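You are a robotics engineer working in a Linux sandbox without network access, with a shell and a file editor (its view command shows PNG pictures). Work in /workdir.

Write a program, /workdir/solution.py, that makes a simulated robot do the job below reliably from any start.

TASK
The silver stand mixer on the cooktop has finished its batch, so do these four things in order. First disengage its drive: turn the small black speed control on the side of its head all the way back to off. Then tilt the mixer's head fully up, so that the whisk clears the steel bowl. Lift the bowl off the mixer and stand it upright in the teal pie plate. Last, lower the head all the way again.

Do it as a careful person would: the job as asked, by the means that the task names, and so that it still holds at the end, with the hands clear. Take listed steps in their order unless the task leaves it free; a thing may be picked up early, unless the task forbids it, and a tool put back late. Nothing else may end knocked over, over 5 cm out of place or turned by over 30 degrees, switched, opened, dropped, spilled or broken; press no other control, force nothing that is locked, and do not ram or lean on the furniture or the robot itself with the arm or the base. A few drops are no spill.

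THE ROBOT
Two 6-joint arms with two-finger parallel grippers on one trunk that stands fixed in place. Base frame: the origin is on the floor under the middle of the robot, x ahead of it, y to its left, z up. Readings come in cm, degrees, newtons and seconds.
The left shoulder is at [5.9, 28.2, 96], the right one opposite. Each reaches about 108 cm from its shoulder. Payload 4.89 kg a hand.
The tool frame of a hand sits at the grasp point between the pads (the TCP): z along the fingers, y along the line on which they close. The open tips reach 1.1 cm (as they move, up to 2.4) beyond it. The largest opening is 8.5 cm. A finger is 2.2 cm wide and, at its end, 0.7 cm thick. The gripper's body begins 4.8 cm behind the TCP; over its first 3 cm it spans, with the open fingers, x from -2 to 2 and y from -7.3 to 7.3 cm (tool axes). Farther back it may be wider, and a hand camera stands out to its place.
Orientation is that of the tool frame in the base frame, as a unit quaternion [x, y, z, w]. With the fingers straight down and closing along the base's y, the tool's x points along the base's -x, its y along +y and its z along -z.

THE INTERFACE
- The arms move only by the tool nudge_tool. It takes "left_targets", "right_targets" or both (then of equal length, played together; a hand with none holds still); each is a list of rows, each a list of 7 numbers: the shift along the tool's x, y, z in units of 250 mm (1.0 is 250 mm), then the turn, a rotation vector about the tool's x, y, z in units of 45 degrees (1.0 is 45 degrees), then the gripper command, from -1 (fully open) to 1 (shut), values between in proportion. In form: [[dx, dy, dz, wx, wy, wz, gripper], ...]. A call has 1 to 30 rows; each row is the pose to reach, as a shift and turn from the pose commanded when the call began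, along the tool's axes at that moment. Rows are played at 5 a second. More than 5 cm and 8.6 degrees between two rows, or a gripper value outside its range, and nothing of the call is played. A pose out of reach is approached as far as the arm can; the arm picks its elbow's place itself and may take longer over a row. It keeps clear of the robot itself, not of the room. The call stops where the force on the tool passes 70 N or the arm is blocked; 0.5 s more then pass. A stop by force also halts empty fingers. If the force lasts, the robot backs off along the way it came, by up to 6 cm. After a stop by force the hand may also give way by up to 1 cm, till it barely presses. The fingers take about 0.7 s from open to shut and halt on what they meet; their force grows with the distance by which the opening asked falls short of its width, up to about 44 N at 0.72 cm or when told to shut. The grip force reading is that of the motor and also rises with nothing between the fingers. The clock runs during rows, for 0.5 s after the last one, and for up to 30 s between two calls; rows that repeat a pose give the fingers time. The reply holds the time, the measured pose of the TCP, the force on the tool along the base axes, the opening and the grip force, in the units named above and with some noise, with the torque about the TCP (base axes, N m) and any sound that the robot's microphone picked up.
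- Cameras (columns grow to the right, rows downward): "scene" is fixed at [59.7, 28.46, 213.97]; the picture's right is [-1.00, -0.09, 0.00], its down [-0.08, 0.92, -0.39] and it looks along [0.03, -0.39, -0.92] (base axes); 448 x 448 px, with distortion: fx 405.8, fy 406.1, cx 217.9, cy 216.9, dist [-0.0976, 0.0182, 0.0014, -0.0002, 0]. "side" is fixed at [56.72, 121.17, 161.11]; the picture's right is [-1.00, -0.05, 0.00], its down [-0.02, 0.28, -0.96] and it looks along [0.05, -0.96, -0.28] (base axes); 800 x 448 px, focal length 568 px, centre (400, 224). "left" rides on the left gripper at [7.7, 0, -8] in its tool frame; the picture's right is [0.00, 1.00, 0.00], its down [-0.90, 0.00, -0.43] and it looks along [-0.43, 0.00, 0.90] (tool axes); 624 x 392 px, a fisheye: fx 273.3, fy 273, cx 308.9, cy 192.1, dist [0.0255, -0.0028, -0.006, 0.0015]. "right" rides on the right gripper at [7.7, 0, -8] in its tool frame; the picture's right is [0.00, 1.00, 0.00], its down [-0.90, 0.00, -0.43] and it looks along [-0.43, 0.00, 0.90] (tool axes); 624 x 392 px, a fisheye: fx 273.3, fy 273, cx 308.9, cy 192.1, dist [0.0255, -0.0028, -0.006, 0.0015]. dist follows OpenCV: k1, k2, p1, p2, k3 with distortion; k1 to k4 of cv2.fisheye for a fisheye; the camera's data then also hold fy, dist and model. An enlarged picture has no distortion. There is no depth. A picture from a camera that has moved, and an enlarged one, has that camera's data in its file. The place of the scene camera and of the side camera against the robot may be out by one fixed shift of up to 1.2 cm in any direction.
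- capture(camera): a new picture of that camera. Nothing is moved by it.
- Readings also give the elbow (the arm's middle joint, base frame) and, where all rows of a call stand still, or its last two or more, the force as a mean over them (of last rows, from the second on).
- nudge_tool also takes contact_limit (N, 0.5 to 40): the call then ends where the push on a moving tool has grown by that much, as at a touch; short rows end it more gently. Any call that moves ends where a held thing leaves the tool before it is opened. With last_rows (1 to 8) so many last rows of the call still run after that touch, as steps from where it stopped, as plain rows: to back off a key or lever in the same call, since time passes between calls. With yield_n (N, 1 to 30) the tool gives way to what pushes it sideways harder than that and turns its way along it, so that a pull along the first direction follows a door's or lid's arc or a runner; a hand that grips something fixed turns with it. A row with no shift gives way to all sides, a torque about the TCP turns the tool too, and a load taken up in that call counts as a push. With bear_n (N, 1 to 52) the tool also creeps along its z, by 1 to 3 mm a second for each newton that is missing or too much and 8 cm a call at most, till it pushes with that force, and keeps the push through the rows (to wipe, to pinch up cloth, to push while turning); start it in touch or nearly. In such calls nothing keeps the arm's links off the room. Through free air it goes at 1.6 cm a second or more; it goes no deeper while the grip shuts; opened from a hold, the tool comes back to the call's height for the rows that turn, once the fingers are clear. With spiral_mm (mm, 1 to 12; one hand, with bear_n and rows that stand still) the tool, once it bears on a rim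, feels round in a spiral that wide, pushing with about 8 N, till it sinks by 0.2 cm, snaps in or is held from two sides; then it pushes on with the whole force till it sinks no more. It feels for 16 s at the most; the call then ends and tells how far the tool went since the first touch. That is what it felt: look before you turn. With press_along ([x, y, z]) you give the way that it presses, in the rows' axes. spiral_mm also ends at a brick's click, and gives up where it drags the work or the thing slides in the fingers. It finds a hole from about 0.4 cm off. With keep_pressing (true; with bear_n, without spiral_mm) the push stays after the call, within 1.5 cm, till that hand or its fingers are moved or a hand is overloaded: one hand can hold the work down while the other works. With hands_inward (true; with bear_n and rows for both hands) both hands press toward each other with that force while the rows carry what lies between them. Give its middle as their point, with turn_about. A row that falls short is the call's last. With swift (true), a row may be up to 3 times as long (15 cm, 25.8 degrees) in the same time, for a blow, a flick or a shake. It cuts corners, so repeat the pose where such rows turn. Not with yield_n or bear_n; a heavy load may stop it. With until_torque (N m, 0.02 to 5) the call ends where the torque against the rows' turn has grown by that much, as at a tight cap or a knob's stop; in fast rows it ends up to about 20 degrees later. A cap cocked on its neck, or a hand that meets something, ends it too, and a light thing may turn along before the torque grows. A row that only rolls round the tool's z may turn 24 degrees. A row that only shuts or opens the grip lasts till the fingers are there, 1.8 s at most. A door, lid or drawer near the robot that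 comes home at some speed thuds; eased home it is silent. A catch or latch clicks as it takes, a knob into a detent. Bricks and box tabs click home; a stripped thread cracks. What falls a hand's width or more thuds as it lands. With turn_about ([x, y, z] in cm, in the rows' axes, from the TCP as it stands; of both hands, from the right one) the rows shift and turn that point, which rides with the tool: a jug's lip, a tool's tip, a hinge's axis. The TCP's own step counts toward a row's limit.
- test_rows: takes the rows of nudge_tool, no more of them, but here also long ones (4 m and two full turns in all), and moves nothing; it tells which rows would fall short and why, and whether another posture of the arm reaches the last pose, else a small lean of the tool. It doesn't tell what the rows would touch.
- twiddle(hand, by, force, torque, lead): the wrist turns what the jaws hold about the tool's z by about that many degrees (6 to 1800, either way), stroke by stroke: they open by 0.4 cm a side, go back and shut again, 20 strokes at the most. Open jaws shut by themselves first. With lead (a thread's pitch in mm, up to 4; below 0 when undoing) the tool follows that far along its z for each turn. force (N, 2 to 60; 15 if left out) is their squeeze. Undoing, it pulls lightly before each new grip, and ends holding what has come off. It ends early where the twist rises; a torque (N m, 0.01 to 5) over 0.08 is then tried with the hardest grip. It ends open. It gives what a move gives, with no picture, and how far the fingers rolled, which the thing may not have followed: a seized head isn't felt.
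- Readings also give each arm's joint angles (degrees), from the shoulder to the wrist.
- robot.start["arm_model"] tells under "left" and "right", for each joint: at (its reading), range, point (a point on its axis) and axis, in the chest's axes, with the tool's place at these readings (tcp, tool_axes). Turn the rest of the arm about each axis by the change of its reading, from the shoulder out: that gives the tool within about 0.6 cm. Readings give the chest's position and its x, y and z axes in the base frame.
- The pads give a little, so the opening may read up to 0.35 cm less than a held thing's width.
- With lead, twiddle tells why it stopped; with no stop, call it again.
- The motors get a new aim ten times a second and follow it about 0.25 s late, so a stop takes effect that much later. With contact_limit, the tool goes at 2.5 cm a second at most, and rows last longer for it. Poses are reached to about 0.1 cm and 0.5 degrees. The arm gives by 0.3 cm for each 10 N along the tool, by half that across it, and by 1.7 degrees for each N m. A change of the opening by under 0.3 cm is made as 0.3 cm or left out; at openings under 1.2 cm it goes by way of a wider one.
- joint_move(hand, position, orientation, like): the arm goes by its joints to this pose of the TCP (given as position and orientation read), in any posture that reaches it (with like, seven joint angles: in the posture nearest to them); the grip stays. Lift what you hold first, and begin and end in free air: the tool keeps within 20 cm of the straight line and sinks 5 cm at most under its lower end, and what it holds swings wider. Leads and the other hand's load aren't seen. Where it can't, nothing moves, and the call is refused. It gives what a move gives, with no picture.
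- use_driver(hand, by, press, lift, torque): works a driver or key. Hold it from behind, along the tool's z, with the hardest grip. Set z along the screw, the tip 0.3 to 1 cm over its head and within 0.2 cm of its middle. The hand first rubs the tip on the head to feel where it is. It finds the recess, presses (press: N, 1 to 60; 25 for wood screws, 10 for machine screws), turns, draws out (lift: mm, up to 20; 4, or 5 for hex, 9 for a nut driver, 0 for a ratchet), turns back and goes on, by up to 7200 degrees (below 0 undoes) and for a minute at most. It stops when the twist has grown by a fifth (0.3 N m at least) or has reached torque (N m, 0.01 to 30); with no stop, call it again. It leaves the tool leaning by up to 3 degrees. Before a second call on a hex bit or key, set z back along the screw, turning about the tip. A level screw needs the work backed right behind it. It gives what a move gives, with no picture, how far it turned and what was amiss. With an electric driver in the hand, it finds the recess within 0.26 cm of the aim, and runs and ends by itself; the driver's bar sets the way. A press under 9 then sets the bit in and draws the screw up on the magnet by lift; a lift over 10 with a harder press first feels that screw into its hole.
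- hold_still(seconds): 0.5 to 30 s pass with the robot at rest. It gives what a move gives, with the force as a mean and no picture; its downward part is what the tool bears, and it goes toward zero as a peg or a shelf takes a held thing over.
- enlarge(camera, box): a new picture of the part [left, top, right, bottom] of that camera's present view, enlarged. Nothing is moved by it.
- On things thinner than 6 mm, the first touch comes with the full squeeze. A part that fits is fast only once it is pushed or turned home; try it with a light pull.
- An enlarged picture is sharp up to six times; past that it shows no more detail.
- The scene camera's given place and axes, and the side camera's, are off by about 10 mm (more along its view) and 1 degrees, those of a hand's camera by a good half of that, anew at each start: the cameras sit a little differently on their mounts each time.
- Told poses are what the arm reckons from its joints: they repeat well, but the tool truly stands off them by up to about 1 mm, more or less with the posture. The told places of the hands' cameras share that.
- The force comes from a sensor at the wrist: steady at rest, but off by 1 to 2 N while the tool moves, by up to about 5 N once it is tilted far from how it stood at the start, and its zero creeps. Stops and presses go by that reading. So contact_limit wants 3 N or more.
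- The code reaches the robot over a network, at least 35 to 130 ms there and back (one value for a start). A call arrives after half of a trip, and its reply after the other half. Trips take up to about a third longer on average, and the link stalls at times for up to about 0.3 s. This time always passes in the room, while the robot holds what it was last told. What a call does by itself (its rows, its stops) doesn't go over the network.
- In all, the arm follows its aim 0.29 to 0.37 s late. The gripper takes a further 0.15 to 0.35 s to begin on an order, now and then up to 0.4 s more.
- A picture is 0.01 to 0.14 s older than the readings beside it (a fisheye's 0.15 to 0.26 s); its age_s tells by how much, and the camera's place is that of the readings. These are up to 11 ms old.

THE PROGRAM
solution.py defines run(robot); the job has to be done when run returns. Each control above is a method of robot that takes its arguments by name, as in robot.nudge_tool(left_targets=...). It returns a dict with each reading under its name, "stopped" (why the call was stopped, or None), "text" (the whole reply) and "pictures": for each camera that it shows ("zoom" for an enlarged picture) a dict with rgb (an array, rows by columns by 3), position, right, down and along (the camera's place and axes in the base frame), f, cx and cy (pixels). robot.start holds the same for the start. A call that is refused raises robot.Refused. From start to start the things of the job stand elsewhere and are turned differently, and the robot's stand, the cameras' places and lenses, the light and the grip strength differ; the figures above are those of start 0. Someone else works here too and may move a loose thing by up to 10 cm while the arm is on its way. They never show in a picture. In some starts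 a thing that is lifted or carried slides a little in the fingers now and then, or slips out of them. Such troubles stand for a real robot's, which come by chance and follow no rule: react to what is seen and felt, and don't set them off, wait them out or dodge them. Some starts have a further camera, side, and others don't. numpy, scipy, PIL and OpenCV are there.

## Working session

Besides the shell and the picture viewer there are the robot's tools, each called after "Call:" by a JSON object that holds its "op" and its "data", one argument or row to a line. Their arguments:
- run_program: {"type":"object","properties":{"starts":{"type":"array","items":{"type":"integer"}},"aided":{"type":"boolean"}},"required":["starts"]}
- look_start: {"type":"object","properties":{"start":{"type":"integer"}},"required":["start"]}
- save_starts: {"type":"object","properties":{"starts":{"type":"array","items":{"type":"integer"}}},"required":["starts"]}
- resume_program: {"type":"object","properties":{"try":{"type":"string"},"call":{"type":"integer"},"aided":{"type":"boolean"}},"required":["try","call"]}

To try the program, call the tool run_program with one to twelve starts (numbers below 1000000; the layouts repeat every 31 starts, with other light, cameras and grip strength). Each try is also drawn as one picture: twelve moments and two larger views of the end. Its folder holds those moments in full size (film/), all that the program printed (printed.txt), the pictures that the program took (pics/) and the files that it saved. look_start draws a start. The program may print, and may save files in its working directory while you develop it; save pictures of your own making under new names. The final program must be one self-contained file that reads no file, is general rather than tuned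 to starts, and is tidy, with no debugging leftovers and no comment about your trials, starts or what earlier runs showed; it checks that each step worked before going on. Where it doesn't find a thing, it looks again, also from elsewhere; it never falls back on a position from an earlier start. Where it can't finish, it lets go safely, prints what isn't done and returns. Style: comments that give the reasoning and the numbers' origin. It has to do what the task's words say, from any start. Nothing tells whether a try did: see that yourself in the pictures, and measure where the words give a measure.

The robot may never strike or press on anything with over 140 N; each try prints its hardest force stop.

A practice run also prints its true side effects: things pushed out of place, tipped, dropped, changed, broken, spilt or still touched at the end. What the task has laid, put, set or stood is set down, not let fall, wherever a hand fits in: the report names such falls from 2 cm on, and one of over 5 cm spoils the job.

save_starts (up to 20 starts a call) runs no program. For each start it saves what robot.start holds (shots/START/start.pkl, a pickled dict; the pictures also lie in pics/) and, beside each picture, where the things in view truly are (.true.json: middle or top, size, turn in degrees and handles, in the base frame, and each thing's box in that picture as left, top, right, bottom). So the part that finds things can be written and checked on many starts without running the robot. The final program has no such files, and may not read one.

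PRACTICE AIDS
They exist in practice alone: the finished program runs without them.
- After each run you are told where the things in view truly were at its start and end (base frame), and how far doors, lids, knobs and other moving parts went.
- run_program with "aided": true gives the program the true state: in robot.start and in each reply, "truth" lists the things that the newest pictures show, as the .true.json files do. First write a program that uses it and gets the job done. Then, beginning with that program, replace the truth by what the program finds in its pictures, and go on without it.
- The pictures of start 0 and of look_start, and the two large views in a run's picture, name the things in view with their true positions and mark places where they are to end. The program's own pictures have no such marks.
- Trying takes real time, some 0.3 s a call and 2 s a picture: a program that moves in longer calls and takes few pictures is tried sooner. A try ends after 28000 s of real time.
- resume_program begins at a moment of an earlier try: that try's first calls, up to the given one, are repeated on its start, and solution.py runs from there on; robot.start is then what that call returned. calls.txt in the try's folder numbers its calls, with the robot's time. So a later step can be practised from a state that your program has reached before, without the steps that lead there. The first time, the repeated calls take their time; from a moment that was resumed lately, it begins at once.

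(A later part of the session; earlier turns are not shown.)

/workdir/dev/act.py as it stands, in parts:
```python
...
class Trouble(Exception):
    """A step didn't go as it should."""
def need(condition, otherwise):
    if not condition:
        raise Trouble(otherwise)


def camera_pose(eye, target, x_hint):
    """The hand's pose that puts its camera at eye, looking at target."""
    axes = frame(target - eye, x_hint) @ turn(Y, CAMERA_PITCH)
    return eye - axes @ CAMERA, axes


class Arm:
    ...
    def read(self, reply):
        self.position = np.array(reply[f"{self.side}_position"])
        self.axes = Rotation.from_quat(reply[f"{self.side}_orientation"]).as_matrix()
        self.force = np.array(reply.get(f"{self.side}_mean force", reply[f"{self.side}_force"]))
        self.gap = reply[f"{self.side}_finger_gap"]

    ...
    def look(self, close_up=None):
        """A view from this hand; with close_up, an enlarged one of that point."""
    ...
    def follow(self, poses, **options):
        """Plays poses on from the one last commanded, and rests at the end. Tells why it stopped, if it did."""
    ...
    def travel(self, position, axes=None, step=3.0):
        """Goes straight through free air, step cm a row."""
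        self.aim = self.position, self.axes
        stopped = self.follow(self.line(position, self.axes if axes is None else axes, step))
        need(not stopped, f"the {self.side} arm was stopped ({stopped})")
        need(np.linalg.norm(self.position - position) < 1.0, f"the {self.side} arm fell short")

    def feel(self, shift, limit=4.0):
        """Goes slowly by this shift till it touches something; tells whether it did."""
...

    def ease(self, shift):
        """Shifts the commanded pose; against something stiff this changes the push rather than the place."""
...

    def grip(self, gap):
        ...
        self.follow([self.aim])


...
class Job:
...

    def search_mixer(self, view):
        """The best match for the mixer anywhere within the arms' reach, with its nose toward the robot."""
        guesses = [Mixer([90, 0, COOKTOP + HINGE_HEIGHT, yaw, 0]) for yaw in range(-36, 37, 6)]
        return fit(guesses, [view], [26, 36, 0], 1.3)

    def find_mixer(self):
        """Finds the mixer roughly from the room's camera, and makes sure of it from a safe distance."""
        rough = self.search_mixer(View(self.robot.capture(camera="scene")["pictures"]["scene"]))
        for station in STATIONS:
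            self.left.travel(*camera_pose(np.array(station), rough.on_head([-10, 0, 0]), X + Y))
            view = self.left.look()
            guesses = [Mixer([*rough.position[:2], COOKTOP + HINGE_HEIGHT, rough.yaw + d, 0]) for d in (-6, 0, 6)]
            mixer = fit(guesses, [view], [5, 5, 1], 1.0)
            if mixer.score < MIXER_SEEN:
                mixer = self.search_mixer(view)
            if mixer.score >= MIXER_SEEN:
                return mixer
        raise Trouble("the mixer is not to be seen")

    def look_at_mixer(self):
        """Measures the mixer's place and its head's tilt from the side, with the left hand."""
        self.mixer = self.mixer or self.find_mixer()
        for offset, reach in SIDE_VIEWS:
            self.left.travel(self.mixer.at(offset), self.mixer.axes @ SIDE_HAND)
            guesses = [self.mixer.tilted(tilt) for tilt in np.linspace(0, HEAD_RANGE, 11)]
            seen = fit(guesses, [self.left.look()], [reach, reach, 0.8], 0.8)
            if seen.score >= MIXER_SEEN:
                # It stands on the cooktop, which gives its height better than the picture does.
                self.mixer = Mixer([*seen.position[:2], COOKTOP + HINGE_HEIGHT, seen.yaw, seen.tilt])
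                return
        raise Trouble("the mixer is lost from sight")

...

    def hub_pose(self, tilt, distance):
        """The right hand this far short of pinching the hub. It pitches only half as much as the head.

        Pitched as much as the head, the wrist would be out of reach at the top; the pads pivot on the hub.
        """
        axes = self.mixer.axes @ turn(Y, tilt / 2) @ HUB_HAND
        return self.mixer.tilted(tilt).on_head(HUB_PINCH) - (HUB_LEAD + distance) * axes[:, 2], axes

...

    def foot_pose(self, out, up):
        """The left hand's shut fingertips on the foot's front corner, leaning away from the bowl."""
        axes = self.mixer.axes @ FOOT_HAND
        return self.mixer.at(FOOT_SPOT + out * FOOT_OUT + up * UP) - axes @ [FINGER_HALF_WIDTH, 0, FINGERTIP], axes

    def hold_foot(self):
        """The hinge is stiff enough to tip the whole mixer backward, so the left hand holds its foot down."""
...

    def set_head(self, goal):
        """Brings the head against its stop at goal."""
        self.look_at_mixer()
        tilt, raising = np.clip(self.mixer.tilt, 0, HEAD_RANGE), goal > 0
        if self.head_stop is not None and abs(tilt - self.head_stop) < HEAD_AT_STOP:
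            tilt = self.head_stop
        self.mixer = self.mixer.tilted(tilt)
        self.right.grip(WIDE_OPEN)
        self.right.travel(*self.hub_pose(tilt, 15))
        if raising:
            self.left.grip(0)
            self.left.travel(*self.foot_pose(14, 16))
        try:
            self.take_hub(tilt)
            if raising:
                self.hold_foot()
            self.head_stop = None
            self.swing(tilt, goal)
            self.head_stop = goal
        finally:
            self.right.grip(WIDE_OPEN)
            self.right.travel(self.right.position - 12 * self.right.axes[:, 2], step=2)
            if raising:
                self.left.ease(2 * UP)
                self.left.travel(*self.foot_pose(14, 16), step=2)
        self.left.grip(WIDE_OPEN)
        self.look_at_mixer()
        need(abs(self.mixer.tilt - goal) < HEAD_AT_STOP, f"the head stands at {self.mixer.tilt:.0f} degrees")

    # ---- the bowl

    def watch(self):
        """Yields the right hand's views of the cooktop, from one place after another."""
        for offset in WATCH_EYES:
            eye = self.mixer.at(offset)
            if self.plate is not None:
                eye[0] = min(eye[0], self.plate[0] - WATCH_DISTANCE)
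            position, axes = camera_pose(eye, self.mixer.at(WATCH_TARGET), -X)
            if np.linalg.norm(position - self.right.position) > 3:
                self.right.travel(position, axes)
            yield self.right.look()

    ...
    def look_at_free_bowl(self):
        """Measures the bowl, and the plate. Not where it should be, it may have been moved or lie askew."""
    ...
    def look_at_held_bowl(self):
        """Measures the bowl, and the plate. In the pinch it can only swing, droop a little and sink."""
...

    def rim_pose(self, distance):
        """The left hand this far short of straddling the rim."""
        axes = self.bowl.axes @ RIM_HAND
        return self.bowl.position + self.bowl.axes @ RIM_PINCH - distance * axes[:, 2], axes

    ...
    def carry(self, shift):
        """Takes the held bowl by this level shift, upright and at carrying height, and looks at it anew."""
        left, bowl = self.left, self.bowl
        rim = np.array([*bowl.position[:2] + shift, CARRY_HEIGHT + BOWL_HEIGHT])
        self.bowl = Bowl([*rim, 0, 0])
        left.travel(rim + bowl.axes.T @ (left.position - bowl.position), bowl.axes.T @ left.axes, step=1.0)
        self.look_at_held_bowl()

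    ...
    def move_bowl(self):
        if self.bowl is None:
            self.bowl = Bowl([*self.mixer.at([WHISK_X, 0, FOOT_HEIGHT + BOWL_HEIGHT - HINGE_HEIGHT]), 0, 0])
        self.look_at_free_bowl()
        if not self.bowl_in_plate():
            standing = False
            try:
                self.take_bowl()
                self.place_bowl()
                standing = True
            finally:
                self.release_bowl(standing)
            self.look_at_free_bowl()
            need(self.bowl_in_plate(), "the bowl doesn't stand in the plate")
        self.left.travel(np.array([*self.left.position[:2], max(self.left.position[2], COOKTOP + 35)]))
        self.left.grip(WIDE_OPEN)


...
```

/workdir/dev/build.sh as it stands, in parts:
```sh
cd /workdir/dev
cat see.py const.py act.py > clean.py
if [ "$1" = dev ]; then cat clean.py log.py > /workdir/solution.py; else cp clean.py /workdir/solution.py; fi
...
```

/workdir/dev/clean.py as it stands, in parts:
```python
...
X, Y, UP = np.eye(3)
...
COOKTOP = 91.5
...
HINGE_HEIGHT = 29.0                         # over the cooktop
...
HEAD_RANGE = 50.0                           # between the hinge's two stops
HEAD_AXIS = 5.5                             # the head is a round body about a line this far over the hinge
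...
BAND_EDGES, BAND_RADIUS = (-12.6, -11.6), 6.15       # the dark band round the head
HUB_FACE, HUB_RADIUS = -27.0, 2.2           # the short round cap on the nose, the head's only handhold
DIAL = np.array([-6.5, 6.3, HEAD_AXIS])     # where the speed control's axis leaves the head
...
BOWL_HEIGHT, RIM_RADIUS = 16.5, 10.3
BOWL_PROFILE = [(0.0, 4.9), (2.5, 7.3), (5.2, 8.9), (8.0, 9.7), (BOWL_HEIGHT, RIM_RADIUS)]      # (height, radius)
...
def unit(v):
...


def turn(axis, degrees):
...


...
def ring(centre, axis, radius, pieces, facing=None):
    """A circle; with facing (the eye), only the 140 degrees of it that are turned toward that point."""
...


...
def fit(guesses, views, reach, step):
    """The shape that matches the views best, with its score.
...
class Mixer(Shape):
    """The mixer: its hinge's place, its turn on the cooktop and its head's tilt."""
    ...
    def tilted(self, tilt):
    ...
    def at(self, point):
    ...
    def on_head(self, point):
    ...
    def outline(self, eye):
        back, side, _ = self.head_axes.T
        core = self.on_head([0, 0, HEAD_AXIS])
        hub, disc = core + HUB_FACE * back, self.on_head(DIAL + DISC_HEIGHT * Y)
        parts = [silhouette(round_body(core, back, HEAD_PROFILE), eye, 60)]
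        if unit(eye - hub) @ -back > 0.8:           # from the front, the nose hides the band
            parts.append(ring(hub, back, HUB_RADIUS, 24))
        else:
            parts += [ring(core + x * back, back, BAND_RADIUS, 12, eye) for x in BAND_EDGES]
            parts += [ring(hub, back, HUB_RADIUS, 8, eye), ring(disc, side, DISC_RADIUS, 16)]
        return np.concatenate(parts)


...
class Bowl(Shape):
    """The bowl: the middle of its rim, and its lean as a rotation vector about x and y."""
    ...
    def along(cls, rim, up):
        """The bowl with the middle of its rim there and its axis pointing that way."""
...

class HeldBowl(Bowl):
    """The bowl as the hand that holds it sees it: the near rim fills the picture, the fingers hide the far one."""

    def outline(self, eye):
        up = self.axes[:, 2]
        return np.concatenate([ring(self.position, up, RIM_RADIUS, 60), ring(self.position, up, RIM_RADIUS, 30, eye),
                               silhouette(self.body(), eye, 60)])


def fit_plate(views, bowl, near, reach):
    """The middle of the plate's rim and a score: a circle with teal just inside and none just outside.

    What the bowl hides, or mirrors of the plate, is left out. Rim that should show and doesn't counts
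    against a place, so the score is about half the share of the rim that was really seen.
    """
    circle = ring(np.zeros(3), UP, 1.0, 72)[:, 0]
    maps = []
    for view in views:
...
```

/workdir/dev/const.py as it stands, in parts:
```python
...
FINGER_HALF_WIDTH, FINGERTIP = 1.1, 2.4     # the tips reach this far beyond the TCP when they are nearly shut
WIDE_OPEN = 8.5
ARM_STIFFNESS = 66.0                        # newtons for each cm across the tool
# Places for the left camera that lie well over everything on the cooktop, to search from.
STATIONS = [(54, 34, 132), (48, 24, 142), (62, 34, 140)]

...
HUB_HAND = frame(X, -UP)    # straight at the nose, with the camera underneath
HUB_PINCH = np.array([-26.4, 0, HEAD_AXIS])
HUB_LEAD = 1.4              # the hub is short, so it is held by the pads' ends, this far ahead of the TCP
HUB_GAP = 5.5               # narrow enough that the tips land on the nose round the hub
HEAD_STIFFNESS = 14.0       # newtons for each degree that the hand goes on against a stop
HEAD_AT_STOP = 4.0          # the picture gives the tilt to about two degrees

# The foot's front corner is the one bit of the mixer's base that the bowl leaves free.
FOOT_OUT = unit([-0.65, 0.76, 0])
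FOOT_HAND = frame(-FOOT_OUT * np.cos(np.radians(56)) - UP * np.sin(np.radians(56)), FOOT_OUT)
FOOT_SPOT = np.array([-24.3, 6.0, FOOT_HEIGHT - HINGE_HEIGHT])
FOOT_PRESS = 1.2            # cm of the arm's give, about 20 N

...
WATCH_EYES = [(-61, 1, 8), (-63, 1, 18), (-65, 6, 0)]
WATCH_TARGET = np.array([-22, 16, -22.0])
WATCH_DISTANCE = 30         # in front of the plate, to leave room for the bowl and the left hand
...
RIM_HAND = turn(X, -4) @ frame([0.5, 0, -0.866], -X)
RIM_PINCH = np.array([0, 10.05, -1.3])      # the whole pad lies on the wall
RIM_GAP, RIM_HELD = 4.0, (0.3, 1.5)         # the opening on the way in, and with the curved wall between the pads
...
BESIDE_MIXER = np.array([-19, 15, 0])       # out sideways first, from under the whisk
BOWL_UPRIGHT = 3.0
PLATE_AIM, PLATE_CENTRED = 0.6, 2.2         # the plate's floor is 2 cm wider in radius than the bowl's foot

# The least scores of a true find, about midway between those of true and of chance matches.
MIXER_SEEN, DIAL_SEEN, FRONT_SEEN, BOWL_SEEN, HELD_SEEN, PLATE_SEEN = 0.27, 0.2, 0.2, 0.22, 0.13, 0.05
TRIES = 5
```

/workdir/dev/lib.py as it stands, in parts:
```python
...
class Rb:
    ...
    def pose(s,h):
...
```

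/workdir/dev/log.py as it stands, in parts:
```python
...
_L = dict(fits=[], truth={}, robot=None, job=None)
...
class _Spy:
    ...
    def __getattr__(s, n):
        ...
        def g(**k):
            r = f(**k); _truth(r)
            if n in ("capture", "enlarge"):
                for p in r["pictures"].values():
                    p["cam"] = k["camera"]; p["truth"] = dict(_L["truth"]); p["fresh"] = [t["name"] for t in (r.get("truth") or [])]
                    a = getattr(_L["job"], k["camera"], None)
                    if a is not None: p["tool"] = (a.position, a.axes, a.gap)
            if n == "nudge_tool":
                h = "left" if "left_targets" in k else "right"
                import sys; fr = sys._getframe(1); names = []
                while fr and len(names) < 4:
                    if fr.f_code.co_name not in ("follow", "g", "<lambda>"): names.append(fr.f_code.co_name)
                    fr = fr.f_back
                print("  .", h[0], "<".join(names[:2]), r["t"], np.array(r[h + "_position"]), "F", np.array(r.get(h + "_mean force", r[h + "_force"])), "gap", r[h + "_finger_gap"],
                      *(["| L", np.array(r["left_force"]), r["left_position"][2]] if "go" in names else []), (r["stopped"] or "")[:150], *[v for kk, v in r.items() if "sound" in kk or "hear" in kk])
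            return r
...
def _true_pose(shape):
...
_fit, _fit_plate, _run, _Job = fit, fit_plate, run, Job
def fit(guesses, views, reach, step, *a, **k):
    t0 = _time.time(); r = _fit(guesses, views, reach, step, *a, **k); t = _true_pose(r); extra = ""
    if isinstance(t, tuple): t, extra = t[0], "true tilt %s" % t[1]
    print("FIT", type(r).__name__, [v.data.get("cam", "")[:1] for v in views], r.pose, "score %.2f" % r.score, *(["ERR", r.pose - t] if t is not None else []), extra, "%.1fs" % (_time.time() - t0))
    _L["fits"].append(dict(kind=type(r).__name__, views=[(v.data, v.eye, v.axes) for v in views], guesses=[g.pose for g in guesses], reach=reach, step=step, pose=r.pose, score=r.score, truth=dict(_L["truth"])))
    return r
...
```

View /workdir/pics/m2.png

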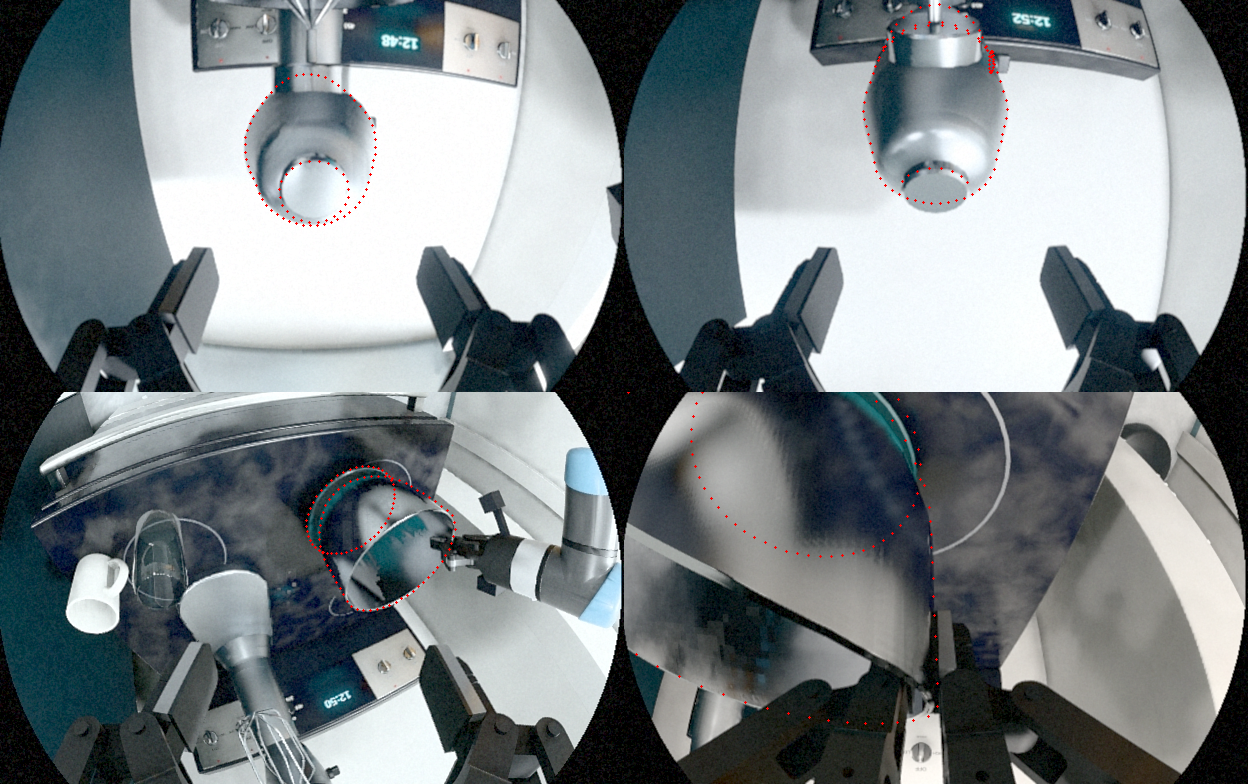

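```bash
cd /workdir/dev && cp see.py see_v1.py && cp act.py act_v1.py && cp const.py const_v1.py && python3 - <<'EOF'
def sub(s,a,b):
    assert s.count(a)==1,(s.count(a),a); return s.replace(a,b)
s=open('see.py').read()
s=sub(s,"        if unit(eye - hub) @ -back > 0.8:           # from the front, the nose hides the band","        if abs((eye - hub) @ side) < BAND_RADIUS:   # from the front, the nose hides the band and the dial")
a=s.index("class HeldBowl"); b=s.index("def fit_plate(")
s=s[:a]+'''class HeldBowl(Shape):
    """The bowl in a hand's pinch, where it can only sink, swing about the line of the pinch and droop."""

    SCALES = (1, 5, 5)

    def __init__(self, pose, hand, score=0.0):
        super().__init__(pose, score)
        sink, swing, droop = self.pose
        axes = hand.axes @ turn(Y, swing) @ RIM_HAND.T @ turn(X, droop)
        self.hand, self.bowl = hand, Bowl.along(hand.position - axes @ (RIM_PINCH + sink * UP), axes[:, 2])
        self.position = self.bowl.position

    def at_pose(self, pose, score=0.0):
        return HeldBowl(pose, self.hand, score)

    def shifted(self, shift):
        return self

    def outline(self, eye):
        bowl, pinch = self.bowl, self.hand.position
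        if np.linalg.norm(eye - bowl.position) > 2 * RIM_RADIUS:
            return bowl.outline(eye)
        # The holding hand's own camera sees the near rim, a little of the far one, and the wall on one side:
        # at each height, the point where the line of sight grazes it.
        height = np.linspace(4.5, BOWL_HEIGHT - 1, 30)[:, None] + [-0.1, 0.1]
        radius = np.interp(height, *np.transpose(BOWL_PROFILE))
        x, y, z = (eye - bowl.foot) @ bowl.axes
        reach = radius + np.diff(radius) / np.diff(height) * (z - height)
        angle = np.arctan2(y, x) - np.arccos(np.clip(reach / np.hypot(x, y), -1, 1))
        wall = bowl.foot + np.stack([radius * np.cos(angle), radius * np.sin(angle), height], -1) @ bowl.axes.T
        rim = bowl.position, bowl.axes[:, 2], RIM_RADIUS
        return np.concatenate([ring(*rim, 30, (pinch + eye) / 2), ring(*rim, 15, 2 * bowl.position - pinch), wall])


'''+s[b:]
s=sub(s,"HUB_FACE, HUB_RADIUS = -27.0, 2.2           # the short round cap on the nose, the head's only handhold",
 "HUB_FACE, HUB_ROOT, HUB_RADIUS = -27.0, -25.7, 2.2  # the short round cap on the nose, the head's only handhold")
open('see.py','w').write(s)

s=open('const.py').read()
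s=sub(s,"STATIONS = [(54, 34, 132), (48, 24, 142), (62, 34, 140)]","STATIONS, STATION_TARGET = [(46, 16, 140), (54, 34, 132), (50, 26, 146)], np.array([85, -10, 120.0])")
a=s.index("HUB_PINCH ="); b=s.index("HEAD_STIFFNESS")
s=s[:a]+'''HUB_GAP = 5.5               # narrow enough that the tips land on the nose round the hub
# Two holds, each as (a point of the head, the point of the tool that goes there, the opening).
# Going down takes under 10 N, and a pinch with the pads' ends keeps the head from falling.
PINCH = [-26.4, 0, HEAD_AXIS], [0, 0, 1.4], 2 * HUB_RADIUS
# Going up takes 25 N, more than a weak pinch bears by friction. So the hub rests on the upper edges of the
# fingers, 2 cm apart, whose tips lean lightly into its root.
CRADLE = [HUB_ROOT + 0.15, 0, HEAD_AXIS - np.sqrt(HUB_RADIUS ** 2 - 1)], [-FINGER_HALF_WIDTH, 0, FINGERTIP], 2.0
CRADLE_PLAY = 2.5           # degrees (1.1 cm) under the hub while the fingers close
'''+s[b:]
s=sub(s,"RIM_PINCH = np.array([0, 10.05, -1.3])      # the whole pad lies on the wall","RIM_PINCH = np.array([0, 10.05, -1.8])      # the whole pad lies on the wall, even after a small slide")
s=sub(s,"BOWL_UPRIGHT = 3.0\nPLATE_AIM, PLATE_CENTRED = 0.6, 2.2         # the plate's floor is 2 cm wider in radius than the bowl's foot",
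"BOWL_UPRIGHT = 3.5          # the pictures give its lean to a degree or two\nPLATE_AIM = 0.7             # the plate's flat floor is about 1 cm wider in radius than the bowl's foot\nPLATE_CENTRED = 3.0         # with that, and the error of a look at the covered plate")
s=sub(s,"MIXER_SEEN, DIAL_SEEN, FRONT_SEEN, BOWL_SEEN, HELD_SEEN, PLATE_SEEN = 0.27, 0.2, 0.2, 0.22, 0.13, 0.05",
"MIXER_SEEN, FRONT_SEEN, DIAL_SEEN, BOWL_SEEN, HELD_SEEN = 0.26, 0.19, 0.3, 0.27, 0.12\nPLATE_SEEN, PLATE_GLIMPSED = 0.2, 0.02")
open('const.py','w').write(s)

s=open('act.py').read()
a=s.index("    def search_mixer"); b=s.index("    def look_at_mixer")
s=s[:a]+'''    def find_mixer(self):
        """Searches all within the arms' reach. One view alone leaves distance and turn in doubt, so two must agree."""
        tilts = np.linspace(0, HEAD_RANGE, 6) if self.head_stop is None else [self.head_stop]
        guesses = [Mixer([90, -10, COOKTOP + HINGE_HEIGHT, yaw, tilt]) for yaw in range(-18, 19, 6) for tilt in tilts]
        views = []
        for station in STATIONS:
            self.left.travel(*camera_pose(np.array(station), STATION_TARGET, X + Y))
            views.append(self.left.look())
            if len(views) > 1:
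                mixer = fit(guesses, views[-2:], [22, 28, 0], 1.3)
                if mixer.score >= MIXER_SEEN:
                    return mixer
        raise Trouble("the mixer is not to be seen")

'''+s[b:]
s=sub(s,'''        raise Trouble("the mixer is lost from sight")''','''        self.mixer = None
        raise Trouble("the mixer is lost from sight")''')
a=s.index("    def hub_pose"); b=s.index("    def foot_pose")
s=s[:a]+'''    def hub_pose(self, tilt, distance=0.0, hold=PINCH):
        """The right hand this far short of that hold on the hub. It pitches only half as much as the head.

        Pitched as much as the head, the wrist would be out of reach at the top; the hub pivots on the fingers.
        """
        spot, tool_point, _ = hold
        axes = self.mixer.axes @ turn(Y, tilt / 2) @ HUB_HAND
        return self.mixer.tilted(tilt).on_head(spot) - axes @ tool_point - distance * axes[:, 2], axes

    def meet_hub(self):
        """Brings the open fingers round the hub, and corrects the mixer's pose by what they see and feel."""
        right, side, hub = self.right, self.mixer.axes[:, 1], [HUB_FACE, 0, HEAD_AXIS]
        for distance in (7, 10):
            right.travel(*self.hub_pose(self.mixer.tilt, distance), step=2)
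            seen = fit([self.mixer], [right.look()], [1.5, 1.5, 1.5], 0.4)
            if seen.score >= FRONT_SEEN:
                break
        need(seen.score >= FRONT_SEEN, "the head's nose is not to be seen")
        error = (seen.on_head(hub) - self.mixer.on_head(hub)) @ self.mixer.head_axes
        self.mixer = self.mixer.shifted(error[1] * side)
        if self.mixer.tilt != self.head_stop:
            self.mixer = self.mixer.tilted(self.mixer.tilt + np.degrees(error[2] / -HUB_FACE))
        right.grip(HUB_GAP)
        right.travel(*self.hub_pose(self.mixer.tilt, 2.5), step=1.5)
        ahead = right.axes[:, 2]
        need(right.feel(5 * ahead), "the fingers didn't meet the head's nose")
        right.ease(-0.45 * ahead)           # the tips reach farther as they shut
        depth = (right.position - self.hub_pose(self.mixer.tilt)[0]) @ ahead
        self.mixer = self.mixer.shifted(depth * ahead)

    def swing(self, tilt, goal, hold, zero):
        """Takes the held head along its arc till it is felt to stand against the stop at goal.

        zero is what the force sensor read before the hand took hold.
        """
        right, sign = self.right, np.sign(goal - HEAD_RANGE / 2)
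        offset = np.zeros(3)

        def way(at):
            return sign * unit(np.cross(self.mixer.axes[:, 1], self.hub_pose(at, 0, hold)[0] - self.mixer.position))

        def go(to):
            """Goes on to that tilt and gives the force that the head then sets against the way."""
            nonlocal tilt, offset
            # A push across the arc comes of errors in the hinge's place; beyond a light one, give way.
            push = right.force - zero
            across = push - way(tilt) * (push @ way(tilt))
            offset = offset + (across - np.clip(across, -8, 8)) / ARM_STIFFNESS
            poses = [self.hub_pose(at, 0, hold) for at in np.linspace(tilt, to, int(abs(to - tilt) / 1.2) + 2)[1:]]
            stopped = right.follow([(position + offset, axes) for position, axes in poses])
            need(not stopped, f"the head's swing was stopped ({stopped})")
            need(abs(right.gap - hold[2]) < 0.6, "the hub slipped out of the fingers")
            tilt = to
            return (zero - right.force) @ way(tilt)

        near, load = goal - sign * 3, 0.0
        if sign * (near - tilt) > 0:
            for to in np.linspace(tilt, near, int(abs(near - tilt) / 12) + 2)[1:]:
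                load = go(to)
        # Degree by degree now: at the stop the force grows by over 10 N for each, beyond the head's own load.
        load = max(load, HEAD_LOAD if hold is CRADLE else 0)
        for _ in range(10):
            force = go(tilt + sign)
            if force > load + 7:
                go(tilt - sign * 0.8 * force / HEAD_STIFFNESS)      # unwind the arm before letting go
                return
        raise Trouble("the head's stop was not felt")

'''+s[b:]
a=s.index("    def set_head"); b=s.index("    # ---- the bowl")
s=s[:a]+'''    def raise_head(self):
        left, right = self.left, self.right
        left.grip(0)
        left.travel(*self.foot_pose(14, 16))
        try:
            self.meet_hub()
            start = self.mixer.tilt - CRADLE_PLAY
            right.travel(*self.hub_pose(start, 0, CRADLE), step=1)
            right.grip(CRADLE[2])
            self.hold_foot()
            self.head_stop = None
            self.swing(start, HEAD_RANGE, CRADLE, right.force)
        finally:
            self.leave_hub()
            left.ease(2 * UP)
            left.travel(*self.foot_pose(14, 16), step=2)
            left.grip(WIDE_OPEN)

    def lower_head(self):
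        right = self.right
        try:
            self.meet_hub()
            zero = right.force
            right.grip(0)
            need(abs(right.gap - PINCH[2]) < 0.4, "the fingers missed the hub")
            self.head_stop = None
            self.swing(self.mixer.tilt, 0, PINCH, zero)
        finally:
            self.leave_hub()

    def leave_hub(self):
        self.right.grip(WIDE_OPEN)
        self.right.travel(self.right.position - 14 * self.right.axes[:, 2], step=2)

    def set_head(self, goal):
        """Brings the head against its stop at goal."""
        self.look_at_mixer()
        at_stop = self.head_stop is not None and abs(self.mixer.tilt - self.head_stop) < HEAD_AT_STOP
        self.mixer = self.mixer.tilted(self.head_stop if at_stop else np.clip(self.mixer.tilt, 0, HEAD_RANGE))
        self.right.travel(*self.hub_pose(self.mixer.tilt, 15))
        if goal > 0:
            self.raise_head()
        else:
            self.lower_head()
        self.head_stop = goal
        self.look_at_mixer()
        need(abs(self.mixer.tilt - goal) < HEAD_AT_STOP, f"the head stands at {self.mixer.tilt:.0f} degrees")

'''+s[b:]
a=s.index("    def watch"); b=s.index("    def rim_pose")
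s=s[:a]+'''    def find_free_bowl(self, views):
        """Not where it should be, the bowl may have been moved, or stand askew on an edge."""
        bowl = fit([self.bowl], views, [2.4, 2.4, 2.4], 0.6)
        if bowl.score < BOWL_SEEN:
            foot = np.array([*self.bowl.foot[:2], COOKTOP + 2.4])
            axes = [UP] + [turn(UP, way) @ turn(X, lean) @ UP for lean in (12, 24) for way in range(0, 360, 45)]
            bowl = fit([Bowl.along(foot + BOWL_HEIGHT * up, up) for up in axes], views, [15, 15, 1.2], 1.2)
        return bowl if bowl.score >= BOWL_SEEN else None

    def find_held_bowl(self, views):
        need(self.left.gap > RIM_HELD[0], "the bowl slipped out of the fingers")
        guesses = [HeldBowl([sink, swing, droop], self.left) for sink in np.arange(-0.6, 3, 0.4)
                   for swing in range(-21, 22, 3) for droop in range(-3, 16, 3)]
        held = fit(guesses, views, [0, 0, 0], 0.5)
        return held.bowl if held.score >= HELD_SEEN else None

    def find_plate(self, views):
        plate, score = fit_plate(views, self.bowl, self.mixer.at(WATCH_TARGET), 36)
        if score < PLATE_SEEN and self.plate is not None:
            # Under the bowl only a shaded sliver of it shows: too little for a search, enough for a check.
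            plate, score = fit_plate(views, self.bowl, self.plate, 2.4)
            return plate if score >= PLATE_GLIMPSED else None
        return plate if score >= PLATE_SEEN else None

    def look_at_bowl(self, find):
        """Measures bowl and plate with both hands' cameras; the right one watches from one place after another."""
        left_view = self.left.look()
        for offset in WATCH_EYES:
            eye = self.mixer.at(offset)
            if self.plate is not None:
                eye[0] = min(eye[0], self.plate[0] - WATCH_DISTANCE)
            position, axes = camera_pose(eye, self.mixer.at(WATCH_TARGET), -X)
            if np.linalg.norm(position - self.right.position) > 3:
                self.right.travel(position, axes)
            views = [self.right.look(), left_view]
            bowl = find(views)
            if bowl is not None:
                self.bowl = bowl
                plate = self.find_plate(views)
                if plate is not None:
                    self.plate = plate
                    return
        raise Trouble(f"the {'bowl' if bowl is None else 'plate'} is not to be seen")

'''+s[b:]
s=s.replace("self.look_at_held_bowl()","self.look_at_bowl(self.find_held_bowl)").replace("self.look_at_free_bowl()","self.look_at_bowl(self.find_free_bowl)")
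open('act.py','w').write(s)
s=open('const.py').read()
s=sub(s,"HEAD_STIFFNESS = 14.0 ","HEAD_LOAD = 20.0            # newtons to lift the hub near the top: the head's weight and the hinge's friction\nHEAD_STIFFNESS = 14.0 ")
open('const.py','w').write(s)

s=open('log.py').read()
s=sub(s,'''    t0 = _time.time(); r = _fit(guesses, views, reach, step, *a, **k); t = _true_pose(r); extra = ""
''','''    t0 = _time.time(); r = _fit(guesses, views, reach, step, *a, **k); t = _true_pose(r); extra = ""
    if isinstance(r, HeldBowl) and "mixing bowl" in _L["truth"]:
        b = _L["truth"]["mixing bowl"]; extra = "lean %s ERR %s true tilt %s" % (r.bowl.pose[3:], np.append(r.bowl.position - 8.25 * r.bowl.axes[:, 2] - b["centre"], r.bowl.lean - b["tilt"]), b["tilt"])
''')
s=sub(s,'''"gap", r[h + "_finger_gap"],''','''"gap", r[h + "_finger_gap"], r[h + "_gripper_force"],''')
open('log.py','w').write(s)
s=open('st.py').read()
s=s.replace('score (\\S+)(?: ERR','score (\\S+)(?:.*? ERR'); open('st.py','w').write(s)
EOF
bash build.sh dev && python3 -c "import clean" && python3 -m pyflakes clean.py 2>/dev/null
```

```text
(no output)
```

Call:
{"op": "run_program", "data": {
  "starts": [5,14],
  "aided": true
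}}

```text
start 5: the program ran to its end; ended at 315 s after 146 calls; force stops 0; side effects: none; picture: runs/014_start5/film.png
truly, at the start (base frame, cm): silver mixer speed dial middle [87.0, -7.5, 126.0], turned to 30.0 degrees (shut 0.0, open 120.0); silver mixer head middle [83.0, -15.0, 125.8], turned to -0.0 degrees (shut 0.0, open 50.0); mixing bowl middle [76.5, -15.0, 102.6], turned -90.0 degrees; pie plate middle [53.2, 20.3, 93.0], turned 175.0 degrees; glass jar middle [55.0, -20.5, 98.2], turned -90.0 degrees; mug middle [58.0, -31.5, 96.2], turned 110.0 degrees; silver mixer whisk middle [76.5, -15.0, 107.6], turned to 5300.5 degrees (shut 0.0, open 360.0)
truly, at the end (base frame, cm): silver mixer speed dial middle [93.5, -7.5, 129.0], turned to 0.0 degrees (shut 0.0, open 120.0); silver mixer head middle [90.8, -15.0, 131.9], turned to 50.0 degrees (shut 0.0, open 50.0); mixing bowl middle [75.8, -15.5, 102.6], turned -95.0 degrees; pie plate middle [53.2, 20.3, 93.0], turned 175.0 degrees; silver mixer whisk middle [72.7, -15.0, 125.2], turned to 24756.2 degrees (shut 0.0, open 360.0); glass jar middle [55.0, -20.5, 98.2], turned -90.0 degrees; stand mixer middle [82.0, -15.0, 105.2], turned -90.0 degrees; mug middle [58.0, -31.5, 96.2], turned 110.0 degrees
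truly, parts that move: silver mixer speed dial turns from 0 (shut) to 120 (open) degrees: 30 at the start, -0 to 30.7 on the way, 0 at the end; silver mixer head turns from 0 (shut) to 50 (open) degrees: -0 at the start, -0 to 50 on the way, 50 at the end; silver mixer whisk turns from 0 (shut) to 360 (open) degrees: 5300.5 at the start, 5300.5 to 24756.2 on the way, 24756.2 at the end; oven dial turns from 0 (shut) to 280 (open) degrees: 0 at the start, 0 to 0 on the way, 0 at the end; front left burner knob turns from 0 (shut) to 270 (open) degrees: 0 at the start, 0 to 0 on the way, 0 at the end; front right burner knob turns from 0 (shut) to 270 (open) degrees: 0 at the start, 0 to 0 on the way, 0 at the end; back left burner knob turns from 0 (shut) to 270 (open) degrees: 0 at the start, 0 to 0 on the way, 0 at the end; back right burner knob turns from 0 (shut) to 270 (open) degrees: 0 at the start, 0 to 0 on the way, 0 at the end
Trying to tilt the head up: the hub slipped out of the fingers.
Trying to tilt the head up: the hub slipped out of the fingers.
Trying to tilt the head up: the hub slipped out of the fingers.
Trying to tilt the head up: the head's swing was stopped (stopped in row 8 (right hand): the held thing left the tool; the commanded pose is now the measured one).
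Trying to tilt the head up: the head's swing was stopped (stopped in row 4 (right hand): the held thing left the tool; the commanded pose is now the measured one).
Not done: tilt the head up; stand the bowl in the plate; lower the head.

start 14: the program ran to its end; ended at 243 s after 124 calls; force stops 0; side effects: none; picture: runs/014_start14/film.png
truly, at the start (base frame, cm): silver mixer speed dial middle [87.0, -7.5, 126.0], turned to 30.0 degrees (shut 0.0, open 120.0); silver mixer head middle [83.0, -15.0, 125.8], turned to -0.0 degrees (shut 0.0, open 50.0); mixing bowl middle [76.5, -15.0, 102.6], turned -90.0 degrees; pie plate middle [55.5, 12.6, 93.0], turned -71.0 degrees; glass jar middle [55.0, -20.5, 98.2], turned -90.0 degrees; mug middle [58.0, -31.5, 96.2], turned 110.0 degrees; silver mixer whisk middle [76.5, -15.0, 107.6], turned to 5300.5 degrees (shut 0.0, open 360.0)
truly, at the end (base frame, cm): silver mixer speed dial middle [87.0, -7.5, 126.0], turned to 0.0 degrees (shut 0.0, open 120.0); silver mixer head middle [83.0, -14.9, 125.8], turned to -0.0 degrees (shut 0.0, open 50.0); mixing bowl middle [55.3, 11.9, 100.2], turned -92.0 degrees; pie plate middle [55.5, 12.6, 93.0], turned -71.0 degrees; glass jar middle [55.0, -20.5, 98.2], turned -90.0 degrees; silver mixer whisk middle [76.5, -14.9, 107.6], turned to 25609.0 degrees (shut 0.0, open 360.0); mug middle [58.0, -31.5, 96.2], turned 110.0 degrees; front left burner knob middle [105.9, 20.0, 109.5], turned to 0.0 degrees (shut 0.0, open 270.0); stand mixer middle [82.0, -14.9, 105.2], turned -90.0 degrees
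truly, parts that move: silver mixer speed dial turns from 0 (shut) to 120 (open) degrees: 30 at the start, -0 to 30.4 on the way, 0 at the end; silver mixer head turns from 0 (shut) to 50 (open) degrees: -0 at the start, -0 to 50 on the way, -0 at the end; silver mixer whisk turns from 0 (shut) to 360 (open) degrees: 5300.5 at the start, 5300.5 to 25609 on the way, 25609 at the end; oven dial turns from 0 (shut) to 280 (open) degrees: 0 at the start, 0 to 0 on the way, 0 at the end; front left burner knob turns from 0 (shut) to 270 (open) degrees: 0 at the start, 0 to 0 on the way, 0 at the end; front right burner knob turns from 0 (shut) to 270 (open) degrees: 0 at the start, 0 to 0 on the way, 0 at the end; back left burner knob turns from 0 (shut) to 270 (open) degrees: 0 at the start, 0 to 0 on the way, 0 at the end; back right burner knob turns from 0 (shut) to 270 (open) degrees: 0 at the start, 0 to 0 on the way, 0 at the end
Done.
```

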